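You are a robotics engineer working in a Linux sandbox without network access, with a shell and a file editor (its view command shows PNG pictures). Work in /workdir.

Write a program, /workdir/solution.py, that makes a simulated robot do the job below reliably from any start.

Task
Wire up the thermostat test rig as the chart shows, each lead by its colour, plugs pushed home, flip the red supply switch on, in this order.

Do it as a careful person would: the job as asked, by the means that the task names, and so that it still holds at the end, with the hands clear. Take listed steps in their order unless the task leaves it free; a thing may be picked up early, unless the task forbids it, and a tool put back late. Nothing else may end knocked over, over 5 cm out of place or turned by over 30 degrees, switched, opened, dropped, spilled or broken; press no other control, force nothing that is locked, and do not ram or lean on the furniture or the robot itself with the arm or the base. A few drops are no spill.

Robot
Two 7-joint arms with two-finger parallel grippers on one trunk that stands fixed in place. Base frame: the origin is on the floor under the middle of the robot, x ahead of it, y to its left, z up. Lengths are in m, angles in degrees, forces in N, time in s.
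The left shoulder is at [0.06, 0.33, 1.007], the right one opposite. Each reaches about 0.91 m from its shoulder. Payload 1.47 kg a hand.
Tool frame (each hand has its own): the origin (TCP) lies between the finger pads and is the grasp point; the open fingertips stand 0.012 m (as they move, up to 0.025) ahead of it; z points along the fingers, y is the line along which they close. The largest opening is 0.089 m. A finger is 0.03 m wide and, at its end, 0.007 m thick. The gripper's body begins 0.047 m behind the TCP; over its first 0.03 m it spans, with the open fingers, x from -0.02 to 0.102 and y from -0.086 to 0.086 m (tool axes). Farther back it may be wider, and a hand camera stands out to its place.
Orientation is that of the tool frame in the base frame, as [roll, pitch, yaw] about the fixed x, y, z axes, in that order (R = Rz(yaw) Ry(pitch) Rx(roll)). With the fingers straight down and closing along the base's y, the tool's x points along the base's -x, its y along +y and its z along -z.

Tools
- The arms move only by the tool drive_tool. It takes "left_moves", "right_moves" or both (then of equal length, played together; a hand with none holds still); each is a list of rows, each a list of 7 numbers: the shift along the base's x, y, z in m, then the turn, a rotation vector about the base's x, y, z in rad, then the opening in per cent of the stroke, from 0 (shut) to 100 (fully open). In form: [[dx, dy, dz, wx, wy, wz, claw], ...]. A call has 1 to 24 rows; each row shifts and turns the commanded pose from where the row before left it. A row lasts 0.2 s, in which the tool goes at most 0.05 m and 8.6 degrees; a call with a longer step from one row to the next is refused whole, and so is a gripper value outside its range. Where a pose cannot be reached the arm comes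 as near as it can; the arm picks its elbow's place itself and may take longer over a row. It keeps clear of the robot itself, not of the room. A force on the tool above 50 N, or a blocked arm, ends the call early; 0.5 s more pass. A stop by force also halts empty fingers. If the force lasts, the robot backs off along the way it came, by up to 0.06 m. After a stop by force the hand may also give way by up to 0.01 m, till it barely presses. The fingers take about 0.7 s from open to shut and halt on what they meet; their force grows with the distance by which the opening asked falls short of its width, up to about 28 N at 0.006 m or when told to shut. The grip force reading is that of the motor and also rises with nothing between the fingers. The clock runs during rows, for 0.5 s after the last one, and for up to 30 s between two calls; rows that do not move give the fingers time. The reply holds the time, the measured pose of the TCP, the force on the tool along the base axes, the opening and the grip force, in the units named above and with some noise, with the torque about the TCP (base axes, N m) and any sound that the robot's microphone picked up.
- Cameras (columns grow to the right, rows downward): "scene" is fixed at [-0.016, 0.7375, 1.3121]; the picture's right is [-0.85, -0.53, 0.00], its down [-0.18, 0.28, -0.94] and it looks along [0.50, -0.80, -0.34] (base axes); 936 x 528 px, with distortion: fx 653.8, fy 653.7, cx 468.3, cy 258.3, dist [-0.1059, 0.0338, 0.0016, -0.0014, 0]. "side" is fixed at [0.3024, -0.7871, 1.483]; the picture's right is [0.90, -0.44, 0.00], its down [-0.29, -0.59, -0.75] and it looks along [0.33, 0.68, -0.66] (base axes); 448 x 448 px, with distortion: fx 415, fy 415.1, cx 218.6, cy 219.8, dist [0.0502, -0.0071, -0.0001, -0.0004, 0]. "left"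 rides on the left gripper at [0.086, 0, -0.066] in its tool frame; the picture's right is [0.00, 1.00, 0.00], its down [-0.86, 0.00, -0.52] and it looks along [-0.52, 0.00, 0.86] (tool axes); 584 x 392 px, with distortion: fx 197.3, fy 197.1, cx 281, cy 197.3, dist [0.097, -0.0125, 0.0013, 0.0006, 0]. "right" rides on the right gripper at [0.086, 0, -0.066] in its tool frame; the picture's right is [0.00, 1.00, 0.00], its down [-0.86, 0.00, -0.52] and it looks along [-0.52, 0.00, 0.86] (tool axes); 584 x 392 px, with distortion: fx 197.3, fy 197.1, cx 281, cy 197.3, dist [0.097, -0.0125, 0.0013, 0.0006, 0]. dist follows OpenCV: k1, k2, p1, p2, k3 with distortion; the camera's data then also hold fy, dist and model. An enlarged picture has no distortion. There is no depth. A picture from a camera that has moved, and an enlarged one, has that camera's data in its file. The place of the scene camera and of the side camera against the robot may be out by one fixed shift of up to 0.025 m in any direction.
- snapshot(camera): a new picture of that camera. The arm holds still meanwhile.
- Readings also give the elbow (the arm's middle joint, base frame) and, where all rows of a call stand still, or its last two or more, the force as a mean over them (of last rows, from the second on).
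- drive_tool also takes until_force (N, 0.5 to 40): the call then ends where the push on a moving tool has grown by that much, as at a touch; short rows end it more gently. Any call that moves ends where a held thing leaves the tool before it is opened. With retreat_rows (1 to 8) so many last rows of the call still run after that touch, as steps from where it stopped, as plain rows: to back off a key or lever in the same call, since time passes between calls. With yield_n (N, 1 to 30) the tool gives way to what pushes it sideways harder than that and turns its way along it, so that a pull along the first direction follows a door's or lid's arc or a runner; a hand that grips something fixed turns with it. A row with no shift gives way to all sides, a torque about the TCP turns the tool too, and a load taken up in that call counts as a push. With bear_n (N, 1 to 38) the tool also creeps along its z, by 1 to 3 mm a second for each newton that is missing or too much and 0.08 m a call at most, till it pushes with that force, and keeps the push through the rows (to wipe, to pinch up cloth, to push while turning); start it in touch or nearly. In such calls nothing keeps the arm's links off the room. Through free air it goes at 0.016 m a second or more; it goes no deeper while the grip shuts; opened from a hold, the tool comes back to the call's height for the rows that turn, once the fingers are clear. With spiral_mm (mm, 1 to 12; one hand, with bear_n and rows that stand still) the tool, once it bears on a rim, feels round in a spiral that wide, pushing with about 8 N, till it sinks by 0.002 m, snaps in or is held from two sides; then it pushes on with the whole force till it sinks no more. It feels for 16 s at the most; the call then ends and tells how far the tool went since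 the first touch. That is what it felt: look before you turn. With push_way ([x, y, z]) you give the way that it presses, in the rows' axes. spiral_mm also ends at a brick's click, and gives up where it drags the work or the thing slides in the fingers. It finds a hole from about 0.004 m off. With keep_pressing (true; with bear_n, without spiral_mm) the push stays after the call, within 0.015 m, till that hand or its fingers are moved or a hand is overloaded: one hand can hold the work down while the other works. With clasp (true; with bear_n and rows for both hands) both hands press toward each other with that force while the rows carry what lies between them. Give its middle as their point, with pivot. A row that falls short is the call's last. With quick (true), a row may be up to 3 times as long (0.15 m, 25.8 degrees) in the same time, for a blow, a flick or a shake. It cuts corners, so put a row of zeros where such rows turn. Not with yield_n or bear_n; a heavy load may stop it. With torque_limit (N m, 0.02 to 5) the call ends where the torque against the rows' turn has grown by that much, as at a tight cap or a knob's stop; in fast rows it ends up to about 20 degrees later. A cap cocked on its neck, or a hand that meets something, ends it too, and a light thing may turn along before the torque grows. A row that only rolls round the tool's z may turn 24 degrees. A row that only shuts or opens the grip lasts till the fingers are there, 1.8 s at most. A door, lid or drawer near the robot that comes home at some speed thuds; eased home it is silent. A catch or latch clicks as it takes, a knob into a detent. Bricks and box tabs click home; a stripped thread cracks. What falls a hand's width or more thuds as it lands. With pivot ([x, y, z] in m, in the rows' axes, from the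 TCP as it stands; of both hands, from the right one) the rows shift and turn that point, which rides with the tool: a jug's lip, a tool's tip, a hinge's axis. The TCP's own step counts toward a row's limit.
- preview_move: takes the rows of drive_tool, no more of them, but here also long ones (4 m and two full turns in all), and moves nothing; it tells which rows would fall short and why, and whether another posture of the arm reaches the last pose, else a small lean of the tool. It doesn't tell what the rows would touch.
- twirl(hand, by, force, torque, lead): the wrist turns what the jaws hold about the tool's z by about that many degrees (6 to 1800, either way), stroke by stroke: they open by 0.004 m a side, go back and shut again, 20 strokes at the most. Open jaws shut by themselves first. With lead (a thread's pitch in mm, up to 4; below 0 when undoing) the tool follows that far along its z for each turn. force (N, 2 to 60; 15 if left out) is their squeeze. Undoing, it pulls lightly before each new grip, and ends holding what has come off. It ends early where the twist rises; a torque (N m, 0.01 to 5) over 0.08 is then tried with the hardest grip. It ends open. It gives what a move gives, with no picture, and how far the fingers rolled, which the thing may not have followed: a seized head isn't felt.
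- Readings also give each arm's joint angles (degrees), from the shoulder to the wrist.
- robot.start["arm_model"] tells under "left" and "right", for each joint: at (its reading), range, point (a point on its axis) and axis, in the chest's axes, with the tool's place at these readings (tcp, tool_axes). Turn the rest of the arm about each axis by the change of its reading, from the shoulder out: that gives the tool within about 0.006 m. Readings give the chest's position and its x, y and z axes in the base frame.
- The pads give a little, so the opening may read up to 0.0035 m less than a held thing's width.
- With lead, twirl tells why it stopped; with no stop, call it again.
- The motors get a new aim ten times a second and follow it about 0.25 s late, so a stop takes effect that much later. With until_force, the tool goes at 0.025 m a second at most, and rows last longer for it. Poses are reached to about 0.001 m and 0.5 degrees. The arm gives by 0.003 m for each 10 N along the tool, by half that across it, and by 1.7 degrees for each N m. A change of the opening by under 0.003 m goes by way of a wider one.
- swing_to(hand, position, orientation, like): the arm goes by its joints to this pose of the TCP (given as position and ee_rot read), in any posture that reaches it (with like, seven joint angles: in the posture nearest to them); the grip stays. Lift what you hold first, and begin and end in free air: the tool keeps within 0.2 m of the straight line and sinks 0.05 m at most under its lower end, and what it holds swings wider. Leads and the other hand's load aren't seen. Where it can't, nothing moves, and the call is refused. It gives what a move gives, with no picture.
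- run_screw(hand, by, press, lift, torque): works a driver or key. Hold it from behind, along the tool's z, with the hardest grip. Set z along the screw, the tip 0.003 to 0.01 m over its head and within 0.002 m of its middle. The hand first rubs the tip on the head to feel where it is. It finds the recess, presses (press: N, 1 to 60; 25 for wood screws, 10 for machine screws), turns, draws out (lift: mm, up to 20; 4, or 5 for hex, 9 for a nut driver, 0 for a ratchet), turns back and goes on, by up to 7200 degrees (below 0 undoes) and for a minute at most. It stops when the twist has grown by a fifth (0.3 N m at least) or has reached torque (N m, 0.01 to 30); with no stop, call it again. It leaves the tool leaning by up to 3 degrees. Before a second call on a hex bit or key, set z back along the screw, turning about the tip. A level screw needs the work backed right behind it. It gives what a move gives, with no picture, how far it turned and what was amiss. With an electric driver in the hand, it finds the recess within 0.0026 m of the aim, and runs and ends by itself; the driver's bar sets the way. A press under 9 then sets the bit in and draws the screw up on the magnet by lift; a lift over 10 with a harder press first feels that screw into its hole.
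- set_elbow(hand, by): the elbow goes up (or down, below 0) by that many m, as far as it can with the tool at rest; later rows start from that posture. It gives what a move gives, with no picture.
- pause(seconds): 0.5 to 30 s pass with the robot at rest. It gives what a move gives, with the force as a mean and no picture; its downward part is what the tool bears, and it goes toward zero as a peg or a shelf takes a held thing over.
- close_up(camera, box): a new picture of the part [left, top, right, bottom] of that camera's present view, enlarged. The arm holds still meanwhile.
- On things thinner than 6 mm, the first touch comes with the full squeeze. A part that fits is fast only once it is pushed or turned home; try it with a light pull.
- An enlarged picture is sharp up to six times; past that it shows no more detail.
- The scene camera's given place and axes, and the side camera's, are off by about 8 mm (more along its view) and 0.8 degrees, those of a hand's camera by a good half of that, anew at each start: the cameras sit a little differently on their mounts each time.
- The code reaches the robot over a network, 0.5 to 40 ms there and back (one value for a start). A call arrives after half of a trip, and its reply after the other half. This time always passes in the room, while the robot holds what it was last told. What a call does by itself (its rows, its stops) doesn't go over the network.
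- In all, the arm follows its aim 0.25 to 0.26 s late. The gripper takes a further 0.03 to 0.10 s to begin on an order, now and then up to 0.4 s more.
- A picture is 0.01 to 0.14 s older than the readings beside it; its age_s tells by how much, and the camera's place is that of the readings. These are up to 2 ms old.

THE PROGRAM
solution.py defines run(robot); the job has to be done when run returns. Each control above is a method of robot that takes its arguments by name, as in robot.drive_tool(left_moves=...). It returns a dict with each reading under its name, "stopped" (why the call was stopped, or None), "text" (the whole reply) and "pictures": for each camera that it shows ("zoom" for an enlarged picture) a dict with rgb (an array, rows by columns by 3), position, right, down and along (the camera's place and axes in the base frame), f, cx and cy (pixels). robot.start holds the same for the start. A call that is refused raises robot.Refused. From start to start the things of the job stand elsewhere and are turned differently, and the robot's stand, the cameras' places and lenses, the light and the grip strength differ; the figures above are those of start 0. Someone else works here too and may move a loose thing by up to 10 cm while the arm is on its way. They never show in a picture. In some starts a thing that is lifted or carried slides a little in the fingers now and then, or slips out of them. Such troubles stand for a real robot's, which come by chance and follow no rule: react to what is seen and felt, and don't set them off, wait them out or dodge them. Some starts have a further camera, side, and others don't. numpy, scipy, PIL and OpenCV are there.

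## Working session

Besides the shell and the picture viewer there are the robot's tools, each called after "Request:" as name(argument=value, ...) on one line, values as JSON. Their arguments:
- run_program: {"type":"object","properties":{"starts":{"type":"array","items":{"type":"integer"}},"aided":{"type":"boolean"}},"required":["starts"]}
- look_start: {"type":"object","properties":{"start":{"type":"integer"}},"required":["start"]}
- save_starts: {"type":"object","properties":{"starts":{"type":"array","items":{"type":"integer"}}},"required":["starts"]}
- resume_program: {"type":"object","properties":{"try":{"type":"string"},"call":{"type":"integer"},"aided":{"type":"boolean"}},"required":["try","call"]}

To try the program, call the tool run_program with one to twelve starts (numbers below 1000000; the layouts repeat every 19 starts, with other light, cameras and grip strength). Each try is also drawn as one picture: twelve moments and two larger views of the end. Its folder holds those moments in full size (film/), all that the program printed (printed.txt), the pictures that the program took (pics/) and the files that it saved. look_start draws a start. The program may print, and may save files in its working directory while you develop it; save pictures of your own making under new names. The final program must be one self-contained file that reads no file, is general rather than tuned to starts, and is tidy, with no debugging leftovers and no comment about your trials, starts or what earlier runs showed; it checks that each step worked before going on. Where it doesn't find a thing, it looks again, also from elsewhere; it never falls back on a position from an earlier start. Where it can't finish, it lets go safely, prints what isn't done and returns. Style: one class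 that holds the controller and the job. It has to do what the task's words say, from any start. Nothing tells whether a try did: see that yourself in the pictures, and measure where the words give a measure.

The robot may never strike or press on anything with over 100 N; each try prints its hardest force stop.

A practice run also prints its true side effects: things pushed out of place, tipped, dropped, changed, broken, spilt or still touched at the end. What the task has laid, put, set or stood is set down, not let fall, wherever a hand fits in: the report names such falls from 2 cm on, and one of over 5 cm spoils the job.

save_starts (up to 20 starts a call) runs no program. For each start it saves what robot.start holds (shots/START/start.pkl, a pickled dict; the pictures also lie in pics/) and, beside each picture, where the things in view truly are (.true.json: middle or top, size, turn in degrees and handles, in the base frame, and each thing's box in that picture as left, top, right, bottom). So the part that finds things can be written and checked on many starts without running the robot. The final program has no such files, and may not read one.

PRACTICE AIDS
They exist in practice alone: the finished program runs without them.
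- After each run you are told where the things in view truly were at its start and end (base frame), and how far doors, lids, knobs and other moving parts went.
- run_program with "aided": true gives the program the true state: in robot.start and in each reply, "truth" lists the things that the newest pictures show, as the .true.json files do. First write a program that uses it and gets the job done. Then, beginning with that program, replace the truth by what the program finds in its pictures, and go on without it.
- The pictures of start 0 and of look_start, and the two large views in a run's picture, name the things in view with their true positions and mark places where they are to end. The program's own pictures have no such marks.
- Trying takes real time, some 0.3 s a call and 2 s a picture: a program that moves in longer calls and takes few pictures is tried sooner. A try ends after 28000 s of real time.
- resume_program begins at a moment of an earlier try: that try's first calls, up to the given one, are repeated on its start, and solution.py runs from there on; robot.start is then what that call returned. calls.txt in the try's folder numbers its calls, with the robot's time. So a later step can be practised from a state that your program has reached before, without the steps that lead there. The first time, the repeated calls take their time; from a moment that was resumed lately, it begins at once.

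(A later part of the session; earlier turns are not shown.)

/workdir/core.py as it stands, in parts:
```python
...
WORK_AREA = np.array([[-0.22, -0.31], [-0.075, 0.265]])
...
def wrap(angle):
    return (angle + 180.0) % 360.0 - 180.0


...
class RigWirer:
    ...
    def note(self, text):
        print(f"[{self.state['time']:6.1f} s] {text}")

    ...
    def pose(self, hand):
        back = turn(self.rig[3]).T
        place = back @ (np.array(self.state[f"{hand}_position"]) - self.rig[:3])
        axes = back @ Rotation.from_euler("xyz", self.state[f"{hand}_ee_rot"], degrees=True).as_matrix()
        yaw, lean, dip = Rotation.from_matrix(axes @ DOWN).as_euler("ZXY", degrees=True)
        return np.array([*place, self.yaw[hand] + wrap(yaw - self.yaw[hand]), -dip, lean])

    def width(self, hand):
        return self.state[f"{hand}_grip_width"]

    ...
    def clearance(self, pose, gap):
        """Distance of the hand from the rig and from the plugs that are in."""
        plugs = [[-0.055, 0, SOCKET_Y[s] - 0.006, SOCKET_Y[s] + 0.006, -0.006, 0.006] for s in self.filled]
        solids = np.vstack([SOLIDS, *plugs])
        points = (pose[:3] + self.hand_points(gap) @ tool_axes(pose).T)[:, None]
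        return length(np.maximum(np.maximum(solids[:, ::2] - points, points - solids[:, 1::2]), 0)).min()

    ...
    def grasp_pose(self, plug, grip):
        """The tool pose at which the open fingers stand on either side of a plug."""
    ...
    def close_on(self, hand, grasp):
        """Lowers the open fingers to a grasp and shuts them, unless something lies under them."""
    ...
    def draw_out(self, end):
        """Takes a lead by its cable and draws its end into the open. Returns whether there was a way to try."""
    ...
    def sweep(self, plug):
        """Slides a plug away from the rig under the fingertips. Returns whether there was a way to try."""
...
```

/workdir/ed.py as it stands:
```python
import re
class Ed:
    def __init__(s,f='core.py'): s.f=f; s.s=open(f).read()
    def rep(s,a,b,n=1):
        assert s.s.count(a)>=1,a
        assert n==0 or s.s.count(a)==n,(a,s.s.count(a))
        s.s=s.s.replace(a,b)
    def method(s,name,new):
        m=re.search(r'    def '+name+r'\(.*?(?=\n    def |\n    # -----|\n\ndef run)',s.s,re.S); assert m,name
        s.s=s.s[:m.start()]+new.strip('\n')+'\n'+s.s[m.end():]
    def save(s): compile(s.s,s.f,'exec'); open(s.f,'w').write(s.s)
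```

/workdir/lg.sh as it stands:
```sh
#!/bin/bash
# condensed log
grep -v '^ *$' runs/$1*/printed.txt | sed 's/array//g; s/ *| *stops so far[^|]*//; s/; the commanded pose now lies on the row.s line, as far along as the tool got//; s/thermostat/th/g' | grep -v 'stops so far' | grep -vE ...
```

```bash
cd /workdir; X='mouth|chart|check_hold|_seating|closed True|push |FORCE|cable shift|stops so|rig \[|shed|out of reach|lower|survey v|draws|grips'; ./lg.sh 030_start138 "$X" 130 | sed -n '/is home in th ALARM/,/is home in ALARM/p' | grep -v 'plan to.*None' | cut -c1-135 | head -80; ./lg.sh 030_start69 mouth 130 | grep -E 'seating blue.* -3[0-9]\.'; ./lg.sh 030_start53 mouth 130 | grep -E 'seating white'
```

```text
[ 127.9 s] the green plug is home in th ALARM
    end for ALARM snare 0.0 [] plug (([ -18.6, -296.3]), 1.28, 1.0)
[ 131.7 s] no hand reaches the green plug
[ 139.4 s] sliding the green plug away from the rig with the right hand
     v025_examine green at [ -20.8 -295.8  -38.9] shift [-0.6 -2.2  1.2] turn [ 3.4 -1.6 -5. ] rise -2.9 sup 0.93 0.94
    end for th COOL snare 0.0 [] plug (([-193.4,  143.1]), 1.39, 0.92)
    plan to [-40. -33.   0.] ('left', {'pitch': 11.0, 'gap': 0.023, 'lift': 0.001, 'lean': 0.0, 'nose': 0.004, 'hold': 0.561, 'hin
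[ 169.0 s] taking the blue plug for th COOL with the left hand
     v029_examine blue at [-194.1  143.3  -40.3] shift [ 0.5  0.6 -0.1] turn [ 3.5 -0.5  4.3] rise -0.9 sup 1.00 1.00
[ 212.7 s] the blue plug is home in th COOL
    end for ALARM snare 0.0 [] plug (([ -40.2, -313. ]), 1.22, 0.84)
    plan to [ -78.  -298.   -39.9] ('right', {'pitch': 5.0, 'gap': 0.018, 'lift': 0.001, 'lean': 18.0, 'nose': 0.004, 'hold': 0.33
[ 224.5 s] taking the green plug for ALARM with the right hand
     v035_examine green at [ -41.3 -313.3  -39.3] shift [ 0.6 -1.   0.8] turn [  2.2  -0.9 -10.8] rise -2.4 sup 0.99 0.99
[ 230.0 s] the green plug leaves the fingers too little room
    end for ALARM snare 0.0 [] plug (([ -40.1, -312.8]), 1.21, 0.84)
    plan to [ -78.  -298.   -39.9] ('right', {'pitch': 5.0, 'gap': 0.018, 'lift': 0.001, 'lean': 18.0, 'nose': 0.004, 'hold': 0.33
[ 247.3 s] taking the green plug for ALARM with the right hand
     v039_examine green at [ -41.2 -313.3  -39.5] shift [ 0.7 -1.   0.6] turn [  2.   -0.9 -11.3] rise -2.2 sup 0.99 0.99
[ 253.2 s] the green plug leaves the fingers too little room
    end for ALARM snare 0.0 [] plug (([ -40.5, -312.5]), 1.21, 0.86)
    plan to [ -78.  -298.   -39.9] ('right', {'pitch': 5.0, 'gap': 0.018, 'lift': 0.001, 'lean': 18.0, 'nose': 0.004, 'hold': 0.32
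[ 268.4 s] taking the green plug for ALARM with the right hand
     v043_examine green at [ -41.  -313.2  -39.4] shift [ 0.8 -0.3  0.7] turn [  0.1  -1.2 -10.4] rise -1.9 sup 0.99 1.00
[ 274.1 s] the green plug leaves the fingers too little room
    end for ALARM snare 0.0 [] plug (([ -40.2, -313. ]), 1.21, 0.8)
    plan to [ -78.  -298.   -39.9] ('right', {'pitch': 5.0, 'gap': 0.018, 'lift': 0.001, 'lean': 18.0, 'nose': 0.004, 'hold': 0.33
[ 290.4 s] taking the green plug for ALARM with the right hand
     v047_examine green at [ -41.4 -313.1  -39.3] shift [ 0.3 -1.1  0.7] turn [  2.3  -1.  -11.4] rise -2.3 sup 0.99 0.99
[ 295.9 s] the green plug leaves the fingers too little room
    end for th HEAT snare 0.0 [] plug (([-249.5,  245.6]), 1.37, 0.99)
    plan to [-40.   0.   0.] ('left', {'pitch': 5.0, 'gap': 0.023, 'lift': 0.001, 'lean': 0.0, 'nose': 0.004, 'hold': 0.683, 'hind
[ 303.6 s] taking the orange plug for th HEAT with the left hand
     v051_examine orange at [-249.7  244.9  -39.7] shift [-0.7  0.1  0.4] turn [ 1.  -1.   1.7] rise -0.2 sup 0.97 0.96
[ 349.4 s] the orange plug is home in th HEAT
    end for HEATER snare 0.0 [] plug (([-144.6, -240.6]), 1.4, 0.97)
    plan to [ -40. -137.    0.] ('right', {'pitch': 5.0, 'gap': 0.023, 'lift': 0.005, 'lean': 0.0, 'nose': 0.004, 'hold': 0.372, '
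[ 356.4 s] taking the orange plug for HEATER with the right hand
     v057_examine orange at [-145.6 -241.1  -39.8] shift [ 0.2 -1.1  0.4] turn [-4.   0.7 -2.8] rise -2.0 sup 0.81 0.89
[ 398.1 s] the orange plug is home in HEATER
    end for FAN snare 0.0 [] plug (([ -79.8, -368.9]), 1.34, 0.95)
    plan to [ -40. -220.    0.] ('right', {'pitch': 5.0, 'gap': 0.023, 'lift': 0.001, 'lean': 0.0, 'nose': 0.004, 'hold': 0.678, '
[ 402.3 s] taking the blue plug for FAN with the right hand
     v063_examine blue at [ -79.8 -370.9  -40.6] shift [ 1.8 -0.9 -0.4] turn [-1.   1.3 -1.6] rise -1.9 sup 1.00 1.00
[ 445.6 s] the blue plug is home in FAN
    end for ALARM snare 0.0 [] plug (([ -39.8, -312.8]), 1.29, 0.97)
    plan to [ -82.  -298.   -39.9] ('right', {'pitch': 5.0, 'gap': 0.018, 'lift': 0.001, 'lean': 18.0, 'nose': 0.004, 'hold': 0.32
[ 452.6 s] taking the green plug for ALARM with the right hand
     v069_examine green at [ -41.3 -313.2  -39.2] shift [ 0.9 -1.3  1. ] turn [ 0.7 -0.9 -5.1] rise -2.4 sup 0.97 0.96
[ 464.2 s] the green plug leaves the fingers too little room
    end for ALARM snare 0.0 [] plug (([ -38.8, -313.5]), 1.12, 0.96)
    plan to [ -82.  -298.   -39.9] ('right', {'pitch': 5.0, 'gap': 0.018, 'lift': 0.001, 'lean': 21.0, 'nose': 0.004, 'hold': 0.25
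[ 469.8 s] taking the green plug for ALARM with the right hand
     v073_examine green at [ -41.1 -313.3  -39.4] shift [ 0.6 -2.2  0.8] turn [ 2.6  0.4 -4.7] rise -1.8 sup 0.99 0.99
[ 481.3 s] the green plug leaves the fingers too little room
    end for ALARM snare 0.0 [] plug (([ -39.8, -313.5]), 1.1, 0.99)
    plan to [ -82.  -298.   -39.9] ('right', {'pitch': 5.0, 'gap': 0.018, 'lift': 0.001, 'lean': 18.0, 'nose': 0.004, 'hold': 0.31
[ 503.6 s] taking the green plug for ALARM with the right hand
     v078_examine green at [ -41.2 -312.8  -38.8] shift [-0.2 -1.6  1.3] turn [ 2.7 -1.7 -6.6] rise -2.5 sup 0.96 0.96
[ 510.1 s] the green plug leaves the fingers too little room
    end for 12 V SUPPLY snare 0.0 [] plug (([-33., 262.]), 1.37, 0.95)
    plan to [-82.  222.  -39.9] ('left', {'pitch': 11.0, 'gap': 0.018, 'lift': 0.001, 'lean': -18.0, 'nose': 0.004, 'hold': 0.2, '
[ 519.1 s] taking the red plug for 12 V SUPPLY with the left hand
     v082_examine red at [-33.5 261.2 -40.1] shift [-0.8  0.3 -0.1] turn [ 1.3 -0.9  5.1] rise -2.3 sup 1.00 1.00
[ 537.9 s] laying the red plug down for a new grip
    end for 12 V SUPPLY snare 0.0 [] plug (([-80.1, 228.1]), 1.39, 0.96)
    plan to [-40. 223.   0.] ('left', {'pitch': 5.0, 'gap': 0.023, 'lift': 0.001, 'lean': 0.0, 'nose': 0.004, 'hold': 0.683, 'hind
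[ 560.5 s] taking the red plug for 12 V SUPPLY with the left hand
     v086_examine red at [-80.1 228.1 -39.5] shift [-0.   0.   0.6] turn [ 0.4  2.4 -3.1] rise -3.4 sup 0.99 1.00
[ 597.2 s] the red plug is home in 12 V SUPPLY
    end for th POWER snare 0.158 [] plug (([ -75.4, -147.4]), 1.26, 0.9)
[ 613.0 s] drawing the red lead into the open with the left hand
    end for th POWER snare 0.0 [] plug (([-174.5,   21.1]), 1.38, 1.0)
    plan to [-40.  66.   0.] ('right', {'pitch': 5.0, 'gap': 0.023, 'lift': 0.005, 'lean': 0.0, 'nose': 0.004, 'hold': 0.378, 'hin
[ 658.3 s] taking the red plug for th POWER with the right hand
     v096_examine red at [-174.8   21.4  -39.8] shift [-0.4 -0.2  0.3] turn [ 0.9  1.3 -1. ] rise -1.1 sup 0.99 1.00
[ 698.8 s] the red plug is home in th POWER
    end for PROBE snare 0.0 [] plug (([-208.4,  252.7]), 1.4, 0.85)
    plan to [-45. 132.   0.] ('left', {'pitch': 5.0, 'gap': 0.023, 'lift': 0.001, 'lean': 0.0, 'nose': 0.004, 'hold': 0.683, 'hind
[ 707.0 s] taking the white plug for PROBE with the left hand
     v035_seating blue at [-14.6 -33.   -0. ] shift [ 0.4 -0.  -0. ] turn [-0.1  0.   0.1] rise -0.0 sup 0.99 0.94
     v102_seating blue at [-15.5 -31.8  -0. ] shift [-0.5  1.2 -0. ] turn [-0.5  0.1 -3.2] rise -0.1 sup 1.00 1.00
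     v073_seating white at [-15.1 132.2   0. ] shift [-0.1  0.2  0. ] turn [-0.3  0.   0. ] rise -0.0 sup 1.00 1.00
     v079_seating white at [-14.8  33.3   0. ] shift [0.2 0.3 0. ] turn [-3.2  0.  -0.8] rise 0.0 sup 1.00 1.00
     v081_seating white at [-15. 132.   0.] shift [-0.  0.  0.] turn [-0.4  0.1 -0.1] rise -0.1 sup 1.00 1.00
     v086_seating white at [-14.5  33.3   0. ] shift [0.5 0.3 0. ] turn [-3.5  0.  -0.9] rise 0.0 sup 1.00 1.00
```

```bash
cd /workdir; X='mouth|chart|check_hold|_seating|closed True|push |FORCE|cable shift|stops so|rig \[|shed|out of reach|lower|survey v|draws|grips|plan|_exam'; ./lg.sh 030_start138 "$X" 130 | sed -n '/is home in th PROBE/,$p' | head -20; echo ==== ; ./lg.sh 030_start166 'mouth|chart|check_hold|_seating|push |FORCE|stops so|rig \[|shed|out of reach|lower|survey v|draws|plan|_exam|cable shift' 120 | sed -n '/is home in th COOL/,/is home in ALARM/p' | grep -v 'closed True width 0.012' | head -70
```

```text
[ 852.8 s] the white plug is home in th PROBE
    end for ALARM snare 0.0 [] plug (([ -27.1, -347.1]), 1.18, 1.0)
[ 857.0 s] drawing the green lead into the open with the right hand
      >> 869.1 close_on heard: pop
[ 870.5 s] the fingers shut on 0.0 mm, which is not one cable
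[ 883.7 s] there is no plug in HEATER
    end for ALARM snare 0.0 [] plug (([ -19.3, -364.4]), 1.14, 0.88)
[ 883.7 s] taking the green plug for ALARM with the right hand
[ 894.4 s] the green plug leaves the fingers too little room
    end for HEATER snare 0.0 [] plug (([ -19.8, -132.5]), 1.31, 0.96)
[ 903.9 s] taking the orange plug for HEATER with the right hand
[ 937.2 s] the orange plug is home in HEATER
    end for ALARM snare 0.0 [] plug (([ -18.5, -364.6]), 1.19, 0.8)
[ 941.3 s] drawing the green lead into the open with the right hand
    end for ALARM snare 0.0 [] plug (([ -41. , -327.9]), 1.4, 1.0)
[1001.9 s] taking the green plug for ALARM with the right hand
[1041.6 s] the green plug is home in ALARM
      >> 1101.2 switch_on heard: click
[1104.7 s] the supply is switched on
RESULT home 10 switch True tries [1, 1, 1, 2, 1, 12, 2, 2, 1, 2] pics 153
====
[ 199.2 s] the blue plug is home in th COOL
    end for FAN snare 0.0 [] plug (([  -8.1, -346.8]), 1.19, 0.89)
    grips 0 least hindrance None
[ 220.5 s] drawing the blue lead into the open with the right hand
    closed True width 0.0033 off [ 1.  -0.4  0. ] [-0.  -0.   0.1] F [0.6, -0.8, 0.2] grip 28.1
    end for th HEAT snare 0.0 [] plug (([-60.4, 241.5]), 1.37, 0.97)
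    grips 12 least hindrance 0.0
[ 260.2 s] taking the orange plug for th HEAT with the left hand
[ 309.3 s] the orange plug is home in th HEAT
    end for HEATER snare 0.0 [] plug (([-136.7, -235.6]), 1.39, 1.0)
    grips 14 least hindrance 0.0
[ 316.5 s] taking the orange plug for HEATER with the right hand
[ 357.2 s] the orange plug is home in HEATER
    end for FAN snare 0.0 [] plug (([-176.6, -287.5]), 1.4, 1.0)
    grips 14 least hindrance 5.04
[ 361.5 s] drawing the blue lead into the open with the right hand
    closed True width 0.0032 off [-1.6 -0.6 -0.3] [ 0.2 -0.   0. ] F [-0.1, 1.1, -0.3] grip 27.9
    end for FAN snare 0.0 [] plug (([-175.3, -294. ]), 1.39, 0.96)
    grips 14 least hindrance 0.31
[ 401.9 s] taking the blue plug for FAN with the right hand
    closed True width 0.0 off [-0.5  0.2  5.3] [ 0.1 -0.1 -0.3] F [-1.3, 0.2, 1.3] grip 22.5
[ 419.0 s] the fingers shut on 0.0 mm, which is not a plug alone
    end for FAN snare 0.0 [] plug (([-168. , -294.9]), 1.37, 0.95)
    grips 14 least hindrance 0.0
[ 443.4 s] drawing the blue lead into the open with the right hand
    closed True width 0.0037 off [ 0.7  1.  -1.1] [0.1 0.1 0.4] F [-0.2, -0.1, 0.4] grip 28.1
    end for FAN snare 0.0 [] plug (([-203., -281.]), 1.4, 0.97)
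    grips 14 least hindrance 1.88
[ 477.8 s] taking the blue plug for FAN with the right hand
[ 493.8 s] something lies under the fingers
    closed False width 0.0177 off [0.2 0.  5.4] [ 0.1 -0.2  0. ] F [-1.0, 0.5, 1.1] grip 0.1
    end for FAN snare 0.0 [] plug (([-203. , -281.5]), 1.4, 1.0)
    grips 14 least hindrance 1.62
[ 499.0 s] drawing the blue lead into the open with the right hand
    closed True width 0.0027 off [0.2 1.  0.8] [ 0.2 -0.4  0.1] F [-0.7, 0.2, -0.1] grip 27.9
    end for FAN snare 0.244 [] plug (([-231.4, -184.1]), 1.39, 0.92)
    grips 14 least hindrance 0.0
[ 541.5 s] taking the blue plug for FAN with the right hand
[ 581.1 s] the blue plug is home in FAN
    end for ALARM snare 0.0 [] plug (([-232.9, -231. ]), 1.33, 0.96)
    grips 14 least hindrance 0.0
[ 587.1 s] taking the green plug for ALARM with the right hand
[ 621.1 s] the green plug has slid in the fingers
[ 621.1 s] laying the green plug down for a new grip
    end for ALARM snare 0.0 [] plug (([-109.5, -296.4]), 1.37, 0.97)
    grips 14 least hindrance 0.0
[ 638.9 s] taking the green plug for ALARM with the right hand
[ 675.2 s] the green plug is home in ALARM
```

```bash
cd /workdir; cat > e12.py <<'EOF'
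from ed import Ed
e=Ed()
e.rep('''        grasp = self.grasp_pose(seen, grip)
        grasp[3] = grip.pose[3] + wrap(grasp[3] - grip.pose[3])
        if self.clearance(grasp, grip.gap) < 0.0005:
            self.note(f"the {plug.colour} plug leaves the fingers too little room")
            return None
        if not self.close_on(hand, grasp):
''','''        leans = [grip.lean + more for more in (0, -3, 3, -6, 6) if abs(grip.lean + more) <= 21]
        grasps = (self.grasp_pose(seen, Record(**{**vars(grip), "lean": lean})) for lean in leans)
        grasp = next((grasp for grasp in grasps if self.clearance(grasp, grip.gap) > 0.0008), None)
        if grasp is None:
            self.note(f"the {plug.colour} plug leaves the fingers too little room")
            return None
        grasp[3] = grip.pose[3] + wrap(grasp[3] - grip.pose[3])
        if not self.close_on(hand, grasp):
''')
e.rep('''        if (not free or balked or snared) and self.draw_out(end):
            return
''','''        if (not free or balked or snared) and self.draw_out(end):
            return
        if balked and self.sweep(end.plug):
            return
''')
e.rep('''            if not (end.plug.centre[0] > WORK_AREA[1, 0] and self.sweep(end.plug)):
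''','''            if not self.sweep(end.plug):
''')
e.rep('''        """Slides a plug away from the rig under the fingertips. Returns whether there was a way to try."""
''','''        """Slides a plug that lies near the rig away from it under the fingertips. Returns whether that was tried."""
        if plug.centre[0] < WORK_AREA[1, 0]:
            return False
''')
e.rep('''        elif not direct or self.width(hand) > 0.0131:
''','''        elif not direct or self.width(hand) > 0.0131 or abs(self.pose(hand)[5]) > 10.5:
''')
e.save()
EOF
python3 e12.py; grep -n -A48 'def work_on' core.py | head -50; ./lg.sh 030_start185 'mouth|chart|check_hold|_seating|push |stops so|rig \[|shed|out of reach|lower|survey v|plan|_exam|grips' 150 | sed -n '/is home in 12 V/,/is home in th POWER/p' | head -60
```

```text
1378:    def work_on(self, end):
1379-        """Does the next thing that brings a socket its plug: plugging it in, or first making that possible."""
1380-        socket, colour, tries = end.socket, self.colour[end.socket], self.tries[end.socket]
1381-        if end.plug is None:
1382-            self.note(f"the {colour} plug for {socket} is not in sight")
1383-            if tries > 0:
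1384-                self.draw_out(end)
1385-            return
1386-        # Fingers that lean far tend to ride over the plug as they shut.
1387-        grips = [grip for grip in self.grips(end.plug) if abs(grip.lean) <= (18 if tries < 6 else 21)]
1388-        free = [grip for grip in grips if grip.hindrance < 2.0 + 0.5 * tries]
1389-        balked = length(self.balked.pop(socket, np.inf) - end.plug.centre) < 0.012
1390-        if not grips and tries % 2 and self.sweep(end.plug):
1391-            return
1392-        snared = colour in self.caught or (end.snare > 0 and tries < 5)
1393-        if (not free or balked or snared) and self.draw_out(end):
1394-            return
1395-        if balked and self.sweep(end.plug):
1396-            return
1397-        self.caught.discard(colour)
1398-        grips, places = free or grips[:4], self.resting_places(end)
1399-        planned = self.plan(end.plug, [grip for grip in grips if grip.firm], self.before(socket), 0.045)
1400-        direct = planned is not None
1401-        for place in places:
1402-            planned = planned or self.plan(end.plug, grips, place, 0.0)
1403-        if planned is None:
1404-            self.note(f"no hand reaches the {colour} plug")
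1405-            if not self.sweep(end.plug):
1406-                self.draw_out(end)
1407-            return
1408-        hand, grip = planned
1409-        self.note(f"taking the {colour} plug for {socket} with the {hand} hand")
1410-        held = self.take(hand, end.plug, grip)
1411-        if held is None:
1412-            self.balked[socket] = end.plug.centre
1413-        elif not direct or self.width(hand) > 0.0131 or abs(self.pose(hand)[5]) > 10.5:
1414-            self.lay_down(hand, held, places)
1415-        elif self.carry(hand, held, self.before(socket)) and self.plug_in(hand, held, socket, places):
1416-            self.seating(hand, socket)
1417-            if socket in self.home:
1418-                self.note(f"the {colour} plug is home in {socket}")
1419-
1420-    def wire_up(self):
1421-        """Fills all sockets, and looks them over till none needs more work. Returns whether all plugs are home."""
1422-        for _ in range(55):
1423-            waiting = [socket for socket in ORDER if socket not in self.home]
1424-            if not waiting:
1425-                seats = dict(self.seat)
1426-                for socket in sorted(SOCKET_Y, key=lambda socket: seats[socket][0]):
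[ 611.7 s] the red plug is home in 12 V SUPPLY
    end for th POWER snare 0.172 [] plug (([ -78.3, -171.8]), 1.39, 0.99)
    draws 7 [(([-68. ,  27.4]), 111, ([-201.9,  245.2]), -56, 24.0), (([-73. ,  36.1]), 117, ([-183.8,  265. ]), -69, 25.2)]
[ 624.1 s] drawing the red lead into the open with the left hand
    cable shift [-16.4  -6.2]
    closed True width 0.0032 off [ 1.3  1.3 -1. ] [ 0.4  0.1 -0.1] F [-0.6, 0.2, 1.6] grip 27.6
      >> 637.5 lead_along stopped in row 12 (left hand): FORCE
      >> 640.0 lead_along stopped in row 6 (left hand): FORCE
[ 640.0 s] the lead is caught
    end for th POWER snare 0.16 [] plug (([ -50.9, -165.5]), 1.37, 0.96)
[ 659.6 s] sliding the red plug away from the rig with the right hand
      >> 679.1 sweep stopped in row 11 (right hand): FORCE
    end for th POWER snare 0.168 [] plug (([ -86. , -168.4]), 1.34, 0.99)
    draws 6 [(([-88.3,  51.7]), 113, ([-165.6,  265. ]), -68, 27.1), (([-92. ,  61.1]), 104, ([-147.5,  265. ]), -62, 28.3)]
[ 696.5 s] drawing the red lead into the open with the left hand
    cable shift [-12.4  -5.4]
      >> 704.7 close_on stopped in row 9 (left hand): FORCE
    closed True width 0.0033 off [1.5 0.2 4.4] [-0.1 -0.   0. ] F [-0.6, 0.3, 0.6] grip 27.5
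      >> 714.3 lead_along stopped in row 12 (left hand): FORCE
      >> 717.0 lead_along stopped in row 6 (left hand): FORCE
[ 717.0 s] the lead is caught
    end for th POWER snare 0.0 [] plug (([-22.3, -19.5]), 1.34, 0.88)
    draws 8 [(([-114.3,   61.8]), 120, ([-220. ,   66.7]), -16, 0.6), (([-118.2,   71.1]), 109, ([-220. ,   86.6]), -10, 0.6)]
[ 757.3 s] drawing the red lead into the open with the left hand
    cable shift [0.4 0.2]
    closed True width 0.0032 off [2.1 0.4 2.6] [-0.  -0.  -0.2] F [0.5, -0.4, -0.3] grip 28.0
    end for th POWER snare 0.0 [] plug (([-122.3,  -15.1]), 1.4, 0.97)
[ 794.5 s] taking the red plug for th POWER with the right hand
    closed True width 0.0173 off [ 0.4 -0.6  0.7] [ 0.3  0.2 -0.1] F [0.9, -0.6, 0.4] grip 27.8
[ 812.2 s] the fingers shut on 17.3 mm, which is not a plug alone
    end for th POWER snare 0.0 [] plug (([-122.7,  -16.9]), 1.39, 0.99)
    draws 17 [(([-170.3,   36.6]), 133, ([-220. ,    7.2]), -18, 0.6), (([-149.1,  128.6]), 44, ([-220. ,  225.3]), 9, 0.6)]
[ 824.0 s] drawing the red lead into the open with the left hand
    cable shift [0.7 0.7]
    closed True width 0.0033 off [ 2.2  0.5 -0.2] [ 0.2 -0.3  0.3] F [-0.2, 0.7, 0.3] grip 27.9
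    end for th POWER snare 0.0 [] plug (([-202.2,  -36.5]), 1.36, 0.85)
[ 861.3 s] taking the red plug for th POWER with the right hand
    closed True width 0.0128 off [ 0.2 -1.8  1.3] [-0.1 -0.1  0. ] F [1.3, 0.0, 0.6] grip 27.6
[ 906.0 s] the red plug is home in th POWER
```

```bash
cd /workdir; cp core.py core_v9b.py; cat core.py devtail.py > solution.py; python3 -c "import solution"
```

```text
(no output)
```

Request:
run_program(starts=[157,176,195,204,152,123,111,154,88,74])

```text
start 157: the program ran to its end; ended at 962 s after 618 calls; force stops 0; side effects: none; picture: runs/031_start157/film.png
truly, at the start (base frame, m): red lead middle [0.51, -0.099, 0.744]; red plug middle [0.546, 0.116, 0.746], turned 86.0 degrees; red plug middle [0.486, -0.314, 0.747], turned 99.0 degrees; white lead middle [0.355, -0.109, 0.744]; white plug middle [0.371, 0.112, 0.746], turned -2.0 degrees; white plug middle [0.361, -0.33, 0.746], turned 159.0 degrees; orange lead middle [0.364, -0.114, 0.743]; orange plug middle [0.33, 0.1, 0.746], turned 126.0 degrees; orange plug middle [0.41, -0.328, 0.746], turned 132.0 degrees; blue lead middle [0.459, -0.206, 0.743]; blue plug middle [0.385, -0.002, 0.746], turned 119.0 degrees; blue plug middle [0.487, -0.423, 0.746], turned 115.0 degrees; green lead middle [0.489, -0.129, 0.743]; green plug middle [0.442, 0.085, 0.746], turned 125.0 degrees; green plug middle [0.54, -0.344, 0.746], turned 74.0 degrees; red supply switch middle [0.609, 0.078, 0.825], turned to -12.0 degrees (shut -12.0, open 12.0)
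truly, at the end (base frame, m): red lead middle [0.466, 0.019, 0.759]; red plug middle [0.565, 0.078, 0.786], turned -91.0 degrees; red plug middle [0.565, -0.079, 0.785], turned -18.0 degrees; white lead middle [0.471, -0.04, 0.764]; white plug middle [0.567, -0.013, 0.786], turned 173.0 degrees; white plug middle [0.567, -0.112, 0.786], turned -127.0 degrees; orange lead middle [0.461, -0.183, 0.765]; orange plug middle [0.565, -0.145, 0.786], turned -137.0 degrees; orange plug middle [0.565, -0.282, 0.786], turned 29.0 degrees; blue lead middle [0.462, -0.261, 0.76]; blue plug middle [0.565, -0.178, 0.786], turned -146.0 degrees; blue plug middle [0.565, -0.365, 0.786], turned 100.0 degrees; green lead middle [0.474, -0.308, 0.765]; green plug middle [0.565, -0.211, 0.786], turned -170.0 degrees; green plug middle [0.565, -0.442, 0.786], turned -36.0 degrees; red supply switch middle [0.611, 0.078, 0.825], turned to 12.0 degrees (shut -12.0, open 12.0)
truly, parts that move: red supply switch turns from -12 (shut) to 12 (open) degrees: -12 at the start, -12 to 12 on the way, 12 at the end
                                                                                                                                                                                                                                                                                                                                                                                                                                                                                                                                                                                                                                                                                                                                                                                                                                                                                                                                                                                                                                                                                                                                                                                                                                                                                                                                       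                                                                                                                                                                                                                                                                                                                                                                                                                                                                                                                                                                                                                                                                                                                                                                                                                                                                                                                                                                                                                                                                                                                                                                                   
RESULT home 10 switch True tries [1, 1, 1, 3, 2, 3, 1, 2, 1, 2] pics 114

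start 176: the program ran to its end; ended at 1654 s after 1023 calls; force stops 0; side effects: rig white a on the floor; rig white b on the floor; picture: runs/031_start176/film.png
truly, at the start (base frame, m): red lead middle [0.51, -0.099, 0.744]; red plug middle [0.546, 0.117, 0.746], turned 86.0 degrees; red plug middle [0.486, -0.314, 0.747], turned 99.0 degrees; white lead middle [0.355, -0.109, 0.744]; white plug middle [0.371, 0.112, 0.746], turned -2.0 degrees; white plug middle [0.361, -0.33, 0.746], turned 159.0 degrees; orange lead middle [0.364, -0.114, 0.743]; orange plug middle [0.33, 0.1, 0.746], turned 126.0 degrees; orange plug middle [0.41, -0.328, 0.746], turned 132.0 degrees; blue lead middle [0.459, -0.205, 0.743]; blue plug middle [0.385, -0.002, 0.746], turned 119.0 degrees; blue plug middle [0.487, -0.422, 0.746], turned 115.0 degrees; green lead middle [0.489, -0.129, 0.743]; green plug middle [0.442, 0.085, 0.746], turned 125.0 degrees; green plug middle [0.54, -0.343, 0.746], turned 74.0 degrees; red supply switch middle [0.609, 0.078, 0.825], turned to -12.0 degrees (shut -12.0, open 12.0)
truly, at the end (base frame, m): red lead middle [0.468, 0.027, 0.761]; red plug middle [0.565, 0.078, 0.785], turned 172.0 degrees; red plug middle [0.565, -0.079, 0.785], turned 90.0 degrees; white lead middle [0.303, -0.435, 0.008]; white plug middle [0.151, -0.406, 0.006], turned 178.0 degrees; white plug middle [0.466, -0.305, 0.006], turned 146.0 degrees; orange lead middle [0.466, -0.186, 0.762]; orange plug middle [0.565, -0.145, 0.785], turned -174.0 degrees; orange plug middle [0.565, -0.282, 0.786], turned 43.0 degrees; blue lead middle [0.471, -0.277, 0.775]; blue plug middle [0.565, -0.178, 0.786], turned 152.0 degrees; blue plug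 middle [0.565, -0.366, 0.786], turned -61.0 degrees; green lead middle [0.473, -0.314, 0.761]; green plug middle [0.565, -0.211, 0.786], turned -173.0 degrees; green plug middle [0.565, -0.442, 0.785], turned 5.0 degrees; red supply switch middle [0.609, 0.078, 0.825], turned to -12.0 degrees (shut -12.0, open 12.0)
truly, parts that move: red supply switch turns from -12 (shut) to 12 (open) degrees: -12 at the start, -12 to -12 on the way, -12 at the end
                                                                                                                                                                                                                                                                                                                                                                                                                                                                                                                                                                                                                                                                                                                                                                                                                                                                                                                                                                                                                                                                                                                                                                                                                                                                                                                                                                                                                                                                                                                                                                                                                                                                                                                                                                                                                                                                                                                                                                                                                   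                                                                                                                                                                                                                                                                                                                                                                                                                                                                                                     
RESULT home 8 switch False tries [1, 1, 1, 3, 5, 6, 2, 2, 16, 16] pics 228

start 195: the program ran to its end; ended at 981 s after 645 calls; force stops 0; side effects: none; picture: runs/031_start195/film.png
truly, at the start (base frame, m): red lead middle [0.51, -0.099, 0.744]; red plug middle [0.546, 0.117, 0.746], turned 86.0 degrees; red plug middle [0.486, -0.314, 0.747], turned 99.0 degrees; white lead middle [0.355, -0.109, 0.744]; white plug middle [0.371, 0.112, 0.746], turned -2.0 degrees; white plug middle [0.361, -0.33, 0.746], turned 159.0 degrees; orange lead middle [0.364, -0.114, 0.743]; orange plug middle [0.33, 0.1, 0.746], turned 126.0 degrees; orange plug middle [0.41, -0.328, 0.746], turned 132.0 degrees; blue lead middle [0.459, -0.205, 0.743]; blue plug middle [0.385, -0.002, 0.746], turned 119.0 degrees; blue plug middle [0.487, -0.422, 0.746], turned 115.0 degrees; green lead middle [0.489, -0.129, 0.743]; green plug middle [0.442, 0.085, 0.746], turned 125.0 degrees; green plug middle [0.54, -0.343, 0.746], turned 74.0 degrees; red supply switch middle [0.609, 0.078, 0.825], turned to -12.0 degrees (shut -12.0, open 12.0)
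truly, at the end (base frame, m): red lead middle [0.462, 0.015, 0.761]; red plug middle [0.564, 0.079, 0.785], turned -169.0 degrees; red plug middle [0.565, -0.079, 0.786], turned -38.0 degrees; white lead middle [0.462, -0.039, 0.762]; white plug middle [0.567, -0.013, 0.786], turned -165.0 degrees; white plug middle [0.568, -0.112, 0.786], turned -90.0 degrees; orange lead middle [0.468, -0.172, 0.768]; orange plug middle [0.565, -0.145, 0.786], turned -112.0 degrees; orange plug middle [0.565, -0.282, 0.786], turned 16.0 degrees; blue lead middle [0.487, -0.242, 0.76]; blue plug middle [0.565, -0.178, 0.786], turned -75.0 degrees; blue plug middle [0.565, -0.364, 0.785], turned -91.0 degrees; green lead middle [0.479, -0.302, 0.77]; green plug middle [0.565, -0.211, 0.786], turned -95.0 degrees; green plug middle [0.565, -0.442, 0.786], turned 89.0 degrees; red supply switch middle [0.611, 0.078, 0.825], turned to 12.0 degrees (shut -12.0, open 12.0)
truly, parts that move: red supply switch turns from -12 (shut) to 12 (open) degrees: -12 at the start, -12 to 12 on the way, 12 at the end
                                                                                                                                                                                                                                                                                                                                                                                                                                                                                                                                                                                                                                                                                                                                                                                                                                                                                                                                                                                                                                                                                                                                                                                                                                                                                                                                         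                                                                                                                                                                                                                                                                                                                                                                                                                                                                                                                                                                                                                                                                                                                                                                                                                                                                                                                                                                                                                                                                                                                                                                                 
RESULT home 10 switch True tries [1, 1, 1, 1, 1, 6, 2, 2, 1, 2] pics 118

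start 204: the program ran to its end; ended at 1075 s after 713 calls; force stops 0; side effects: none; picture: runs/031_start204/film.png
truly, at the start (base frame, m): red lead middle [0.58, -0.211, 0.745]; red plug middle [0.549, 0.003, 0.746], turned 120.0 degrees; red plug middle [0.587, -0.43, 0.746], turned -176.0 degrees; white lead middle [0.437, -0.213, 0.743]; white plug middle [0.439, 0.009, 0.746], turned 103.0 degrees; white plug middle [0.434, -0.436, 0.746], turned 95.0 degrees; orange lead middle [0.586, -0.119, 0.743]; orange plug middle [0.616, 0.091, 0.746], turned 43.0 degrees; orange plug middle [0.545, -0.332, 0.746], turned 168.0 degrees; blue lead middle [0.624, -0.127, 0.744]; blue plug middle [0.573, 0.084, 0.746], turned 140.0 degrees; blue plug middle [0.633, -0.346, 0.746], turned 126.0 degrees; green lead middle [0.492, -0.118, 0.743]; green plug middle [0.5, 0.102, 0.746], turned 107.0 degrees; green plug middle [0.482, -0.338, 0.746], turned 96.0 degrees; red supply switch middle [0.709, 0.078, 0.825], turned to -12.0 degrees (shut -12.0, open 12.0)
truly, at the end (base frame, m): red lead middle [0.57, 0.03, 0.764]; red plug middle [0.665, 0.079, 0.786], turned 141.0 degrees; red plug middle [0.665, -0.079, 0.787], turned 90.0 degrees; white lead middle [0.551, -0.059, 0.763]; white plug middle [0.667, -0.013, 0.786], turned 159.0 degrees; white plug middle [0.667, -0.112, 0.786], turned 17.0 degrees; orange lead middle [0.58, -0.161, 0.76]; orange plug middle [0.665, -0.144, 0.785], turned -130.0 degrees; orange plug middle [0.665, -0.281, 0.786], turned -18.0 degrees; blue lead middle [0.559, -0.264, 0.761]; blue plug middle [0.665, -0.177, 0.786], turned -30.0 degrees; blue plug middle [0.665, -0.365, 0.786], turned -21.0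 degrees; green lead middle [0.563, -0.327, 0.764]; green plug middle [0.665, -0.211, 0.786], turned -19.0 degrees; green plug middle [0.665, -0.442, 0.786], turned -52.0 degrees; red supply switch middle [0.711, 0.078, 0.825], turned to 12.0 degrees (shut -12.0, open 12.0)
truly, parts that move: red supply switch turns from -12 (shut) to 12 (open) degrees: -12 at the start, -12 to 12 on the way, 12 at the end
                                                                                                                                                                                                                                                                                                                                                                                                                                                                                                                                                                                                                                                                                                                                                                                                                                                                                                                                                                                                                                                                                                                                                                                                                                                                                                                                                                                                                                                                                                                                                                                                                                                                                                                                                                                                                                                                                                                                                                                                                                                                 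                                                                                                                                                                                                                                                                                                                                                                                                                                                         
RESULT home 10 switch True tries [1, 1, 1, 1, 3, 1, 1, 7, 1, 1] pics 130

start 152: the program ran to its end; ended at 879 s after 593 calls; force stops 0; side effects: none; picture: runs/031_start152/film.png
truly, at the start (base frame, m): red lead middle [0.625, -0.165, 0.743]; red plug middle [0.634, 0.055, 0.746], turned 93.0 degrees; red plug middle [0.616, -0.386, 0.746], turned 111.0 degrees; white lead middle [0.491, -0.255, 0.743]; white plug middle [0.489, -0.033, 0.746], turned 104.0 degrees; white plug middle [0.491, -0.477, 0.746], turned 96.0 degrees; orange lead middle [0.585, -0.162, 0.743]; orange plug middle [0.596, 0.058, 0.746], turned 123.0 degrees; orange plug middle [0.573, -0.382, 0.746], turned 107.0 degrees; blue lead middle [0.676, -0.241, 0.743]; blue plug middle [0.67, -0.021, 0.746], turned 117.0 degrees; blue plug middle [0.682, -0.461, 0.746], turned 116.0 degrees; green lead middle [0.643, -0.237, 0.743]; green plug middle [0.641, -0.017, 0.746], turned 110.0 degrees; green plug middle [0.644, -0.457, 0.746], turned 99.0 degrees; red supply switch middle [0.759, 0.028, 0.825], turned to -12.0 degrees (shut -12.0, open 12.0)
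truly, at the end (base frame, m): red lead middle [0.611, -0.036, 0.757]; red plug middle [0.715, 0.028, 0.785], turned -171.0 degrees; red plug middle [0.715, -0.129, 0.785], turned 0.0 degrees; white lead middle [0.601, -0.109, 0.763]; white plug middle [0.717, -0.063, 0.786], turned -80.0 degrees; white plug middle [0.718, -0.162, 0.786], turned -19.0 degrees; orange lead middle [0.604, -0.275, 0.761]; orange plug middle [0.715, -0.195, 0.785], turned -174.0 degrees; orange plug middle [0.715, -0.332, 0.785], turned 10.0 degrees; blue lead middle [0.61, -0.334, 0.766]; blue plug middle [0.715, -0.228, 0.786], turned -107.0 degrees; blue plug middle [0.715, -0.415, 0.786], turned -108.0 degrees; green lead middle [0.615, -0.364, 0.763]; green plug middle [0.715, -0.261, 0.786], turned 165.0 degrees; green plug middle [0.715, -0.492, 0.786], turned 47.0 degrees; red supply switch middle [0.761, 0.028, 0.825], turned to 12.0 degrees (shut -12.0, open 12.0)
truly, parts that move: red supply switch turns from -12 (shut) to 12 (open) degrees: -12 at the start, -12 to 12 on the way, 12 at the end
                                                                                                                                                                                                                                                                                                                                                                                                                                                                                                                                                                                                                                                                                                                                                                                                                                                                                                                                                                                                                                                                                                                                                                                                                                                                                                                                        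                                                                                                                                                                                                                                                                                                                                                                                                                                                                                                                                                                                                                                                                                                                                                                                                                                                                                                                                                                                                                                                                                                                                                                                  
RESULT home 10 switch True tries [1, 1, 1, 1, 5, 1, 1, 2, 1, 1] pics 107

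start 123: the program ran to its end; ended at 735 s after 498 calls; force stops 0; side effects: none; picture: runs/031_start123/film.png
truly, at the start (base frame, m): red lead middle [0.524, -0.051, 0.743]; red plug middle [0.515, 0.169, 0.747], turned 93.0 degrees; red plug middle [0.532, -0.271, 0.746], turned 162.0 degrees; white lead middle [0.425, 0.037, 0.743]; white plug middle [0.446, 0.258, 0.746], turned 97.0 degrees; white plug middle [0.402, -0.185, 0.746], turned 90.0 degrees; orange lead middle [0.506, 0.027, 0.743]; orange plug middle [0.529, 0.246, 0.746], turned -161.0 degrees; orange plug middle [0.473, -0.191, 0.746], turned 76.0 degrees; blue lead middle [0.565, -0.044, 0.743]; blue plug middle [0.548, 0.175, 0.746], turned 120.0 degrees; blue plug middle [0.582, -0.264, 0.746], turned 118.0 degrees; green lead middle [0.475, -0.037, 0.743]; green plug middle [0.473, 0.183, 0.746], turned 130.0 degrees; green plug middle [0.494, -0.257, 0.746], turned 84.0 degrees; red supply switch middle [0.659, 0.228, 0.825], turned to -12.0 degrees (shut -12.0, open 12.0)
truly, at the end (base frame, m): red lead middle [0.504, 0.149, 0.763]; red plug middle [0.615, 0.228, 0.786], turned 143.0 degrees; red plug middle [0.615, 0.071, 0.786], turned -5.0 degrees; white lead middle [0.502, 0.083, 0.762]; white plug middle [0.617, 0.137, 0.786], turned 100.0 degrees; white plug middle [0.617, 0.038, 0.786], turned -13.0 degrees; orange lead middle [0.51, -0.037, 0.762]; orange plug middle [0.615, 0.006, 0.786], turned 144.0 degrees; orange plug middle [0.615, -0.131, 0.786], turned -17.0 degrees; blue lead middle [0.508, -0.119, 0.761]; blue plug middle [0.615, -0.028, 0.785], turned 164.0 degrees; blue plug middle [0.615, -0.215, 0.786], turned -32.0 degrees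; green lead middle [0.513, -0.176, 0.764]; green plug middle [0.615, -0.061, 0.786], turned -109.0 degrees; green plug middle [0.615, -0.292, 0.785], turned 4.0 degrees; red supply switch middle [0.661, 0.228, 0.825], turned to 12.0 degrees (shut -12.0, open 12.0)
truly, parts that move: red supply switch turns from -12 (shut) to 12 (open) degrees: -12 at the start, -12 to 12 on the way, 12 at the end
                                                                                                                                                                                                                                                                                                                                                                                                                                                                                                                                                                                                                                                                                                                                                                                                                                                                                                                                                                                                                                                                                                                                                                                                                                                                                                                                                                                                                                                                                                                                                                                                                                                                                                                                                                                                                                                                                                                                                                                                                                                                          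                                                                                                                                                                                                                                                                                                                                                                                                                                                 
RESULT home 10 switch True tries [1, 1, 1, 1, 2, 1, 1, 2, 1, 1] pics 94

start 111: the program ran to its end; ended at 762 s after 524 calls; force stops 0; side effects: none; picture: runs/031_start111/film.png
truly, at the start (base frame, m): red lead middle [0.655, -0.168, 0.743]; red plug middle [0.68, 0.05, 0.746], turned 5.0 degrees; red plug middle [0.629, -0.387, 0.746], turned 178.0 degrees; white lead middle [0.492, -0.25, 0.743]; white plug middle [0.483, -0.027, 0.746], turned 106.0 degrees; white plug middle [0.5, -0.472, 0.746], turned 98.0 degrees; orange lead middle [0.581, -0.197, 0.745]; orange plug middle [0.593, 0.021, 0.746], turned 138.0 degrees; orange plug middle [0.601, -0.415, 0.747], turned 102.0 degrees; blue lead middle [0.657, -0.285, 0.743]; blue plug middle [0.666, -0.065, 0.746], turned 91.0 degrees; blue plug middle [0.64, -0.504, 0.746], turned 121.0 degrees; green lead middle [0.586, -0.279, 0.743]; green plug middle [0.606, -0.061, 0.746], turned 170.0 degrees; green plug middle [0.568, -0.497, 0.746], turned 133.0 degrees; red supply switch middle [0.759, 0.028, 0.825], turned to -12.0 degrees (shut -12.0, open 12.0)
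truly, at the end (base frame, m): red lead middle [0.61, -0.036, 0.761]; red plug middle [0.715, 0.028, 0.786], turned 159.0 degrees; red plug middle [0.715, -0.129, 0.786], turned -140.0 degrees; white lead middle [0.601, -0.109, 0.764]; white plug middle [0.717, -0.063, 0.786], turned -96.0 degrees; white plug middle [0.717, -0.162, 0.786], turned 161.0 degrees; orange lead middle [0.607, -0.273, 0.763]; orange plug middle [0.715, -0.195, 0.786], turned -175.0 degrees; orange plug middle [0.715, -0.332, 0.786], turned -46.0 degrees; blue lead middle [0.611, -0.313, 0.76]; blue plug middle [0.715, -0.228, 0.786], turned -126.0 degrees; blue plug middle [0.715, -0.415, 0.785], turned -7.0 degrees; green lead middle [0.623, -0.355, 0.764]; green plug middle [0.715, -0.261, 0.786], turned 179.0 degrees; green plug middle [0.715, -0.492, 0.785], turned -6.0 degrees; red supply switch middle [0.761, 0.028, 0.825], turned to 12.0 degrees (shut -12.0, open 12.0)
truly, parts that move: red supply switch turns from -12 (shut) to 12 (open) degrees: -12 at the start, -12 to 12 on the way, 12 at the end
                                                                                                                                                                                                                                                                                                                                                                                                                                                                                                                                                                                                                                                                                                                                                                                                                                                                                                                                                                                                                                                                                                                                                                                                                                                                                                                                        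                                                                                                                                                                                                                                                                                                                                                                                                                                                                                                                                                                                                                                                                                                                                                                                                                                                                                                                                                                                                                                                                                                                                                                                   
RESULT home 10 switch True tries [1, 1, 1, 1, 1, 1, 2, 2, 1, 1] pics 94

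start 154: the program ran to its end; ended at 1043 s after 690 calls; force stops 0; side effects: none; picture: runs/031_start154/film.png
truly, at the start (base frame, m): red lead middle [0.555, -0.218, 0.743]; red plug middle [0.553, -0.001, 0.747], turned 102.0 degrees; red plug middle [0.539, -0.437, 0.746], turned 100.0 degrees; white lead middle [0.449, -0.221, 0.743]; white plug middle [0.42, -0.005, 0.747], turned 113.0 degrees; white plug middle [0.446, -0.443, 0.746], turned 166.0 degrees; orange lead middle [0.562, -0.126, 0.744]; orange plug middle [0.563, 0.093, 0.746], turned 123.0 degrees; orange plug middle [0.571, -0.346, 0.746], turned 98.0 degrees; blue lead middle [0.627, -0.193, 0.743]; blue plug middle [0.624, 0.027, 0.746], turned 116.0 degrees; blue plug middle [0.629, -0.413, 0.746], turned 115.0 degrees; green lead middle [0.459, -0.108, 0.744]; green plug middle [0.445, 0.111, 0.746], turned 178.0 degrees; green plug middle [0.472, -0.327, 0.746], turned 4.0 degrees; red supply switch middle [0.709, 0.078, 0.825], turned to -12.0 degrees (shut -12.0, open 12.0)
truly, at the end (base frame, m): red lead middle [0.558, 0.007, 0.759]; red plug middle [0.665, 0.078, 0.786], turned -172.0 degrees; red plug middle [0.665, -0.079, 0.785], turned -7.0 degrees; white lead middle [0.553, -0.062, 0.763]; white plug middle [0.667, -0.013, 0.786], turned -127.0 degrees; white plug middle [0.667, -0.112, 0.786], turned -146.0 degrees; orange lead middle [0.593, -0.222, 0.759]; orange plug middle [0.665, -0.145, 0.786], turned 140.0 degrees; orange plug middle [0.665, -0.282, 0.785], turned 13.0 degrees; blue lead middle [0.574, -0.245, 0.764]; blue plug middle [0.665, -0.177, 0.786], turned -91.0 degrees; blue plug middle [0.665, -0.364, 0.786], turned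 -88.0 degrees; green lead middle [0.572, -0.3, 0.768]; green plug middle [0.665, -0.21, 0.786], turned 76.0 degrees; green plug middle [0.665, -0.441, 0.786], turned 87.0 degrees; red supply switch middle [0.711, 0.078, 0.825], turned to 12.0 degrees (shut -12.0, open 12.0)
truly, parts that move: red supply switch turns from -12 (shut) to 12 (open) degrees: -12 at the start, -12 to 12 on the way, 12 at the end
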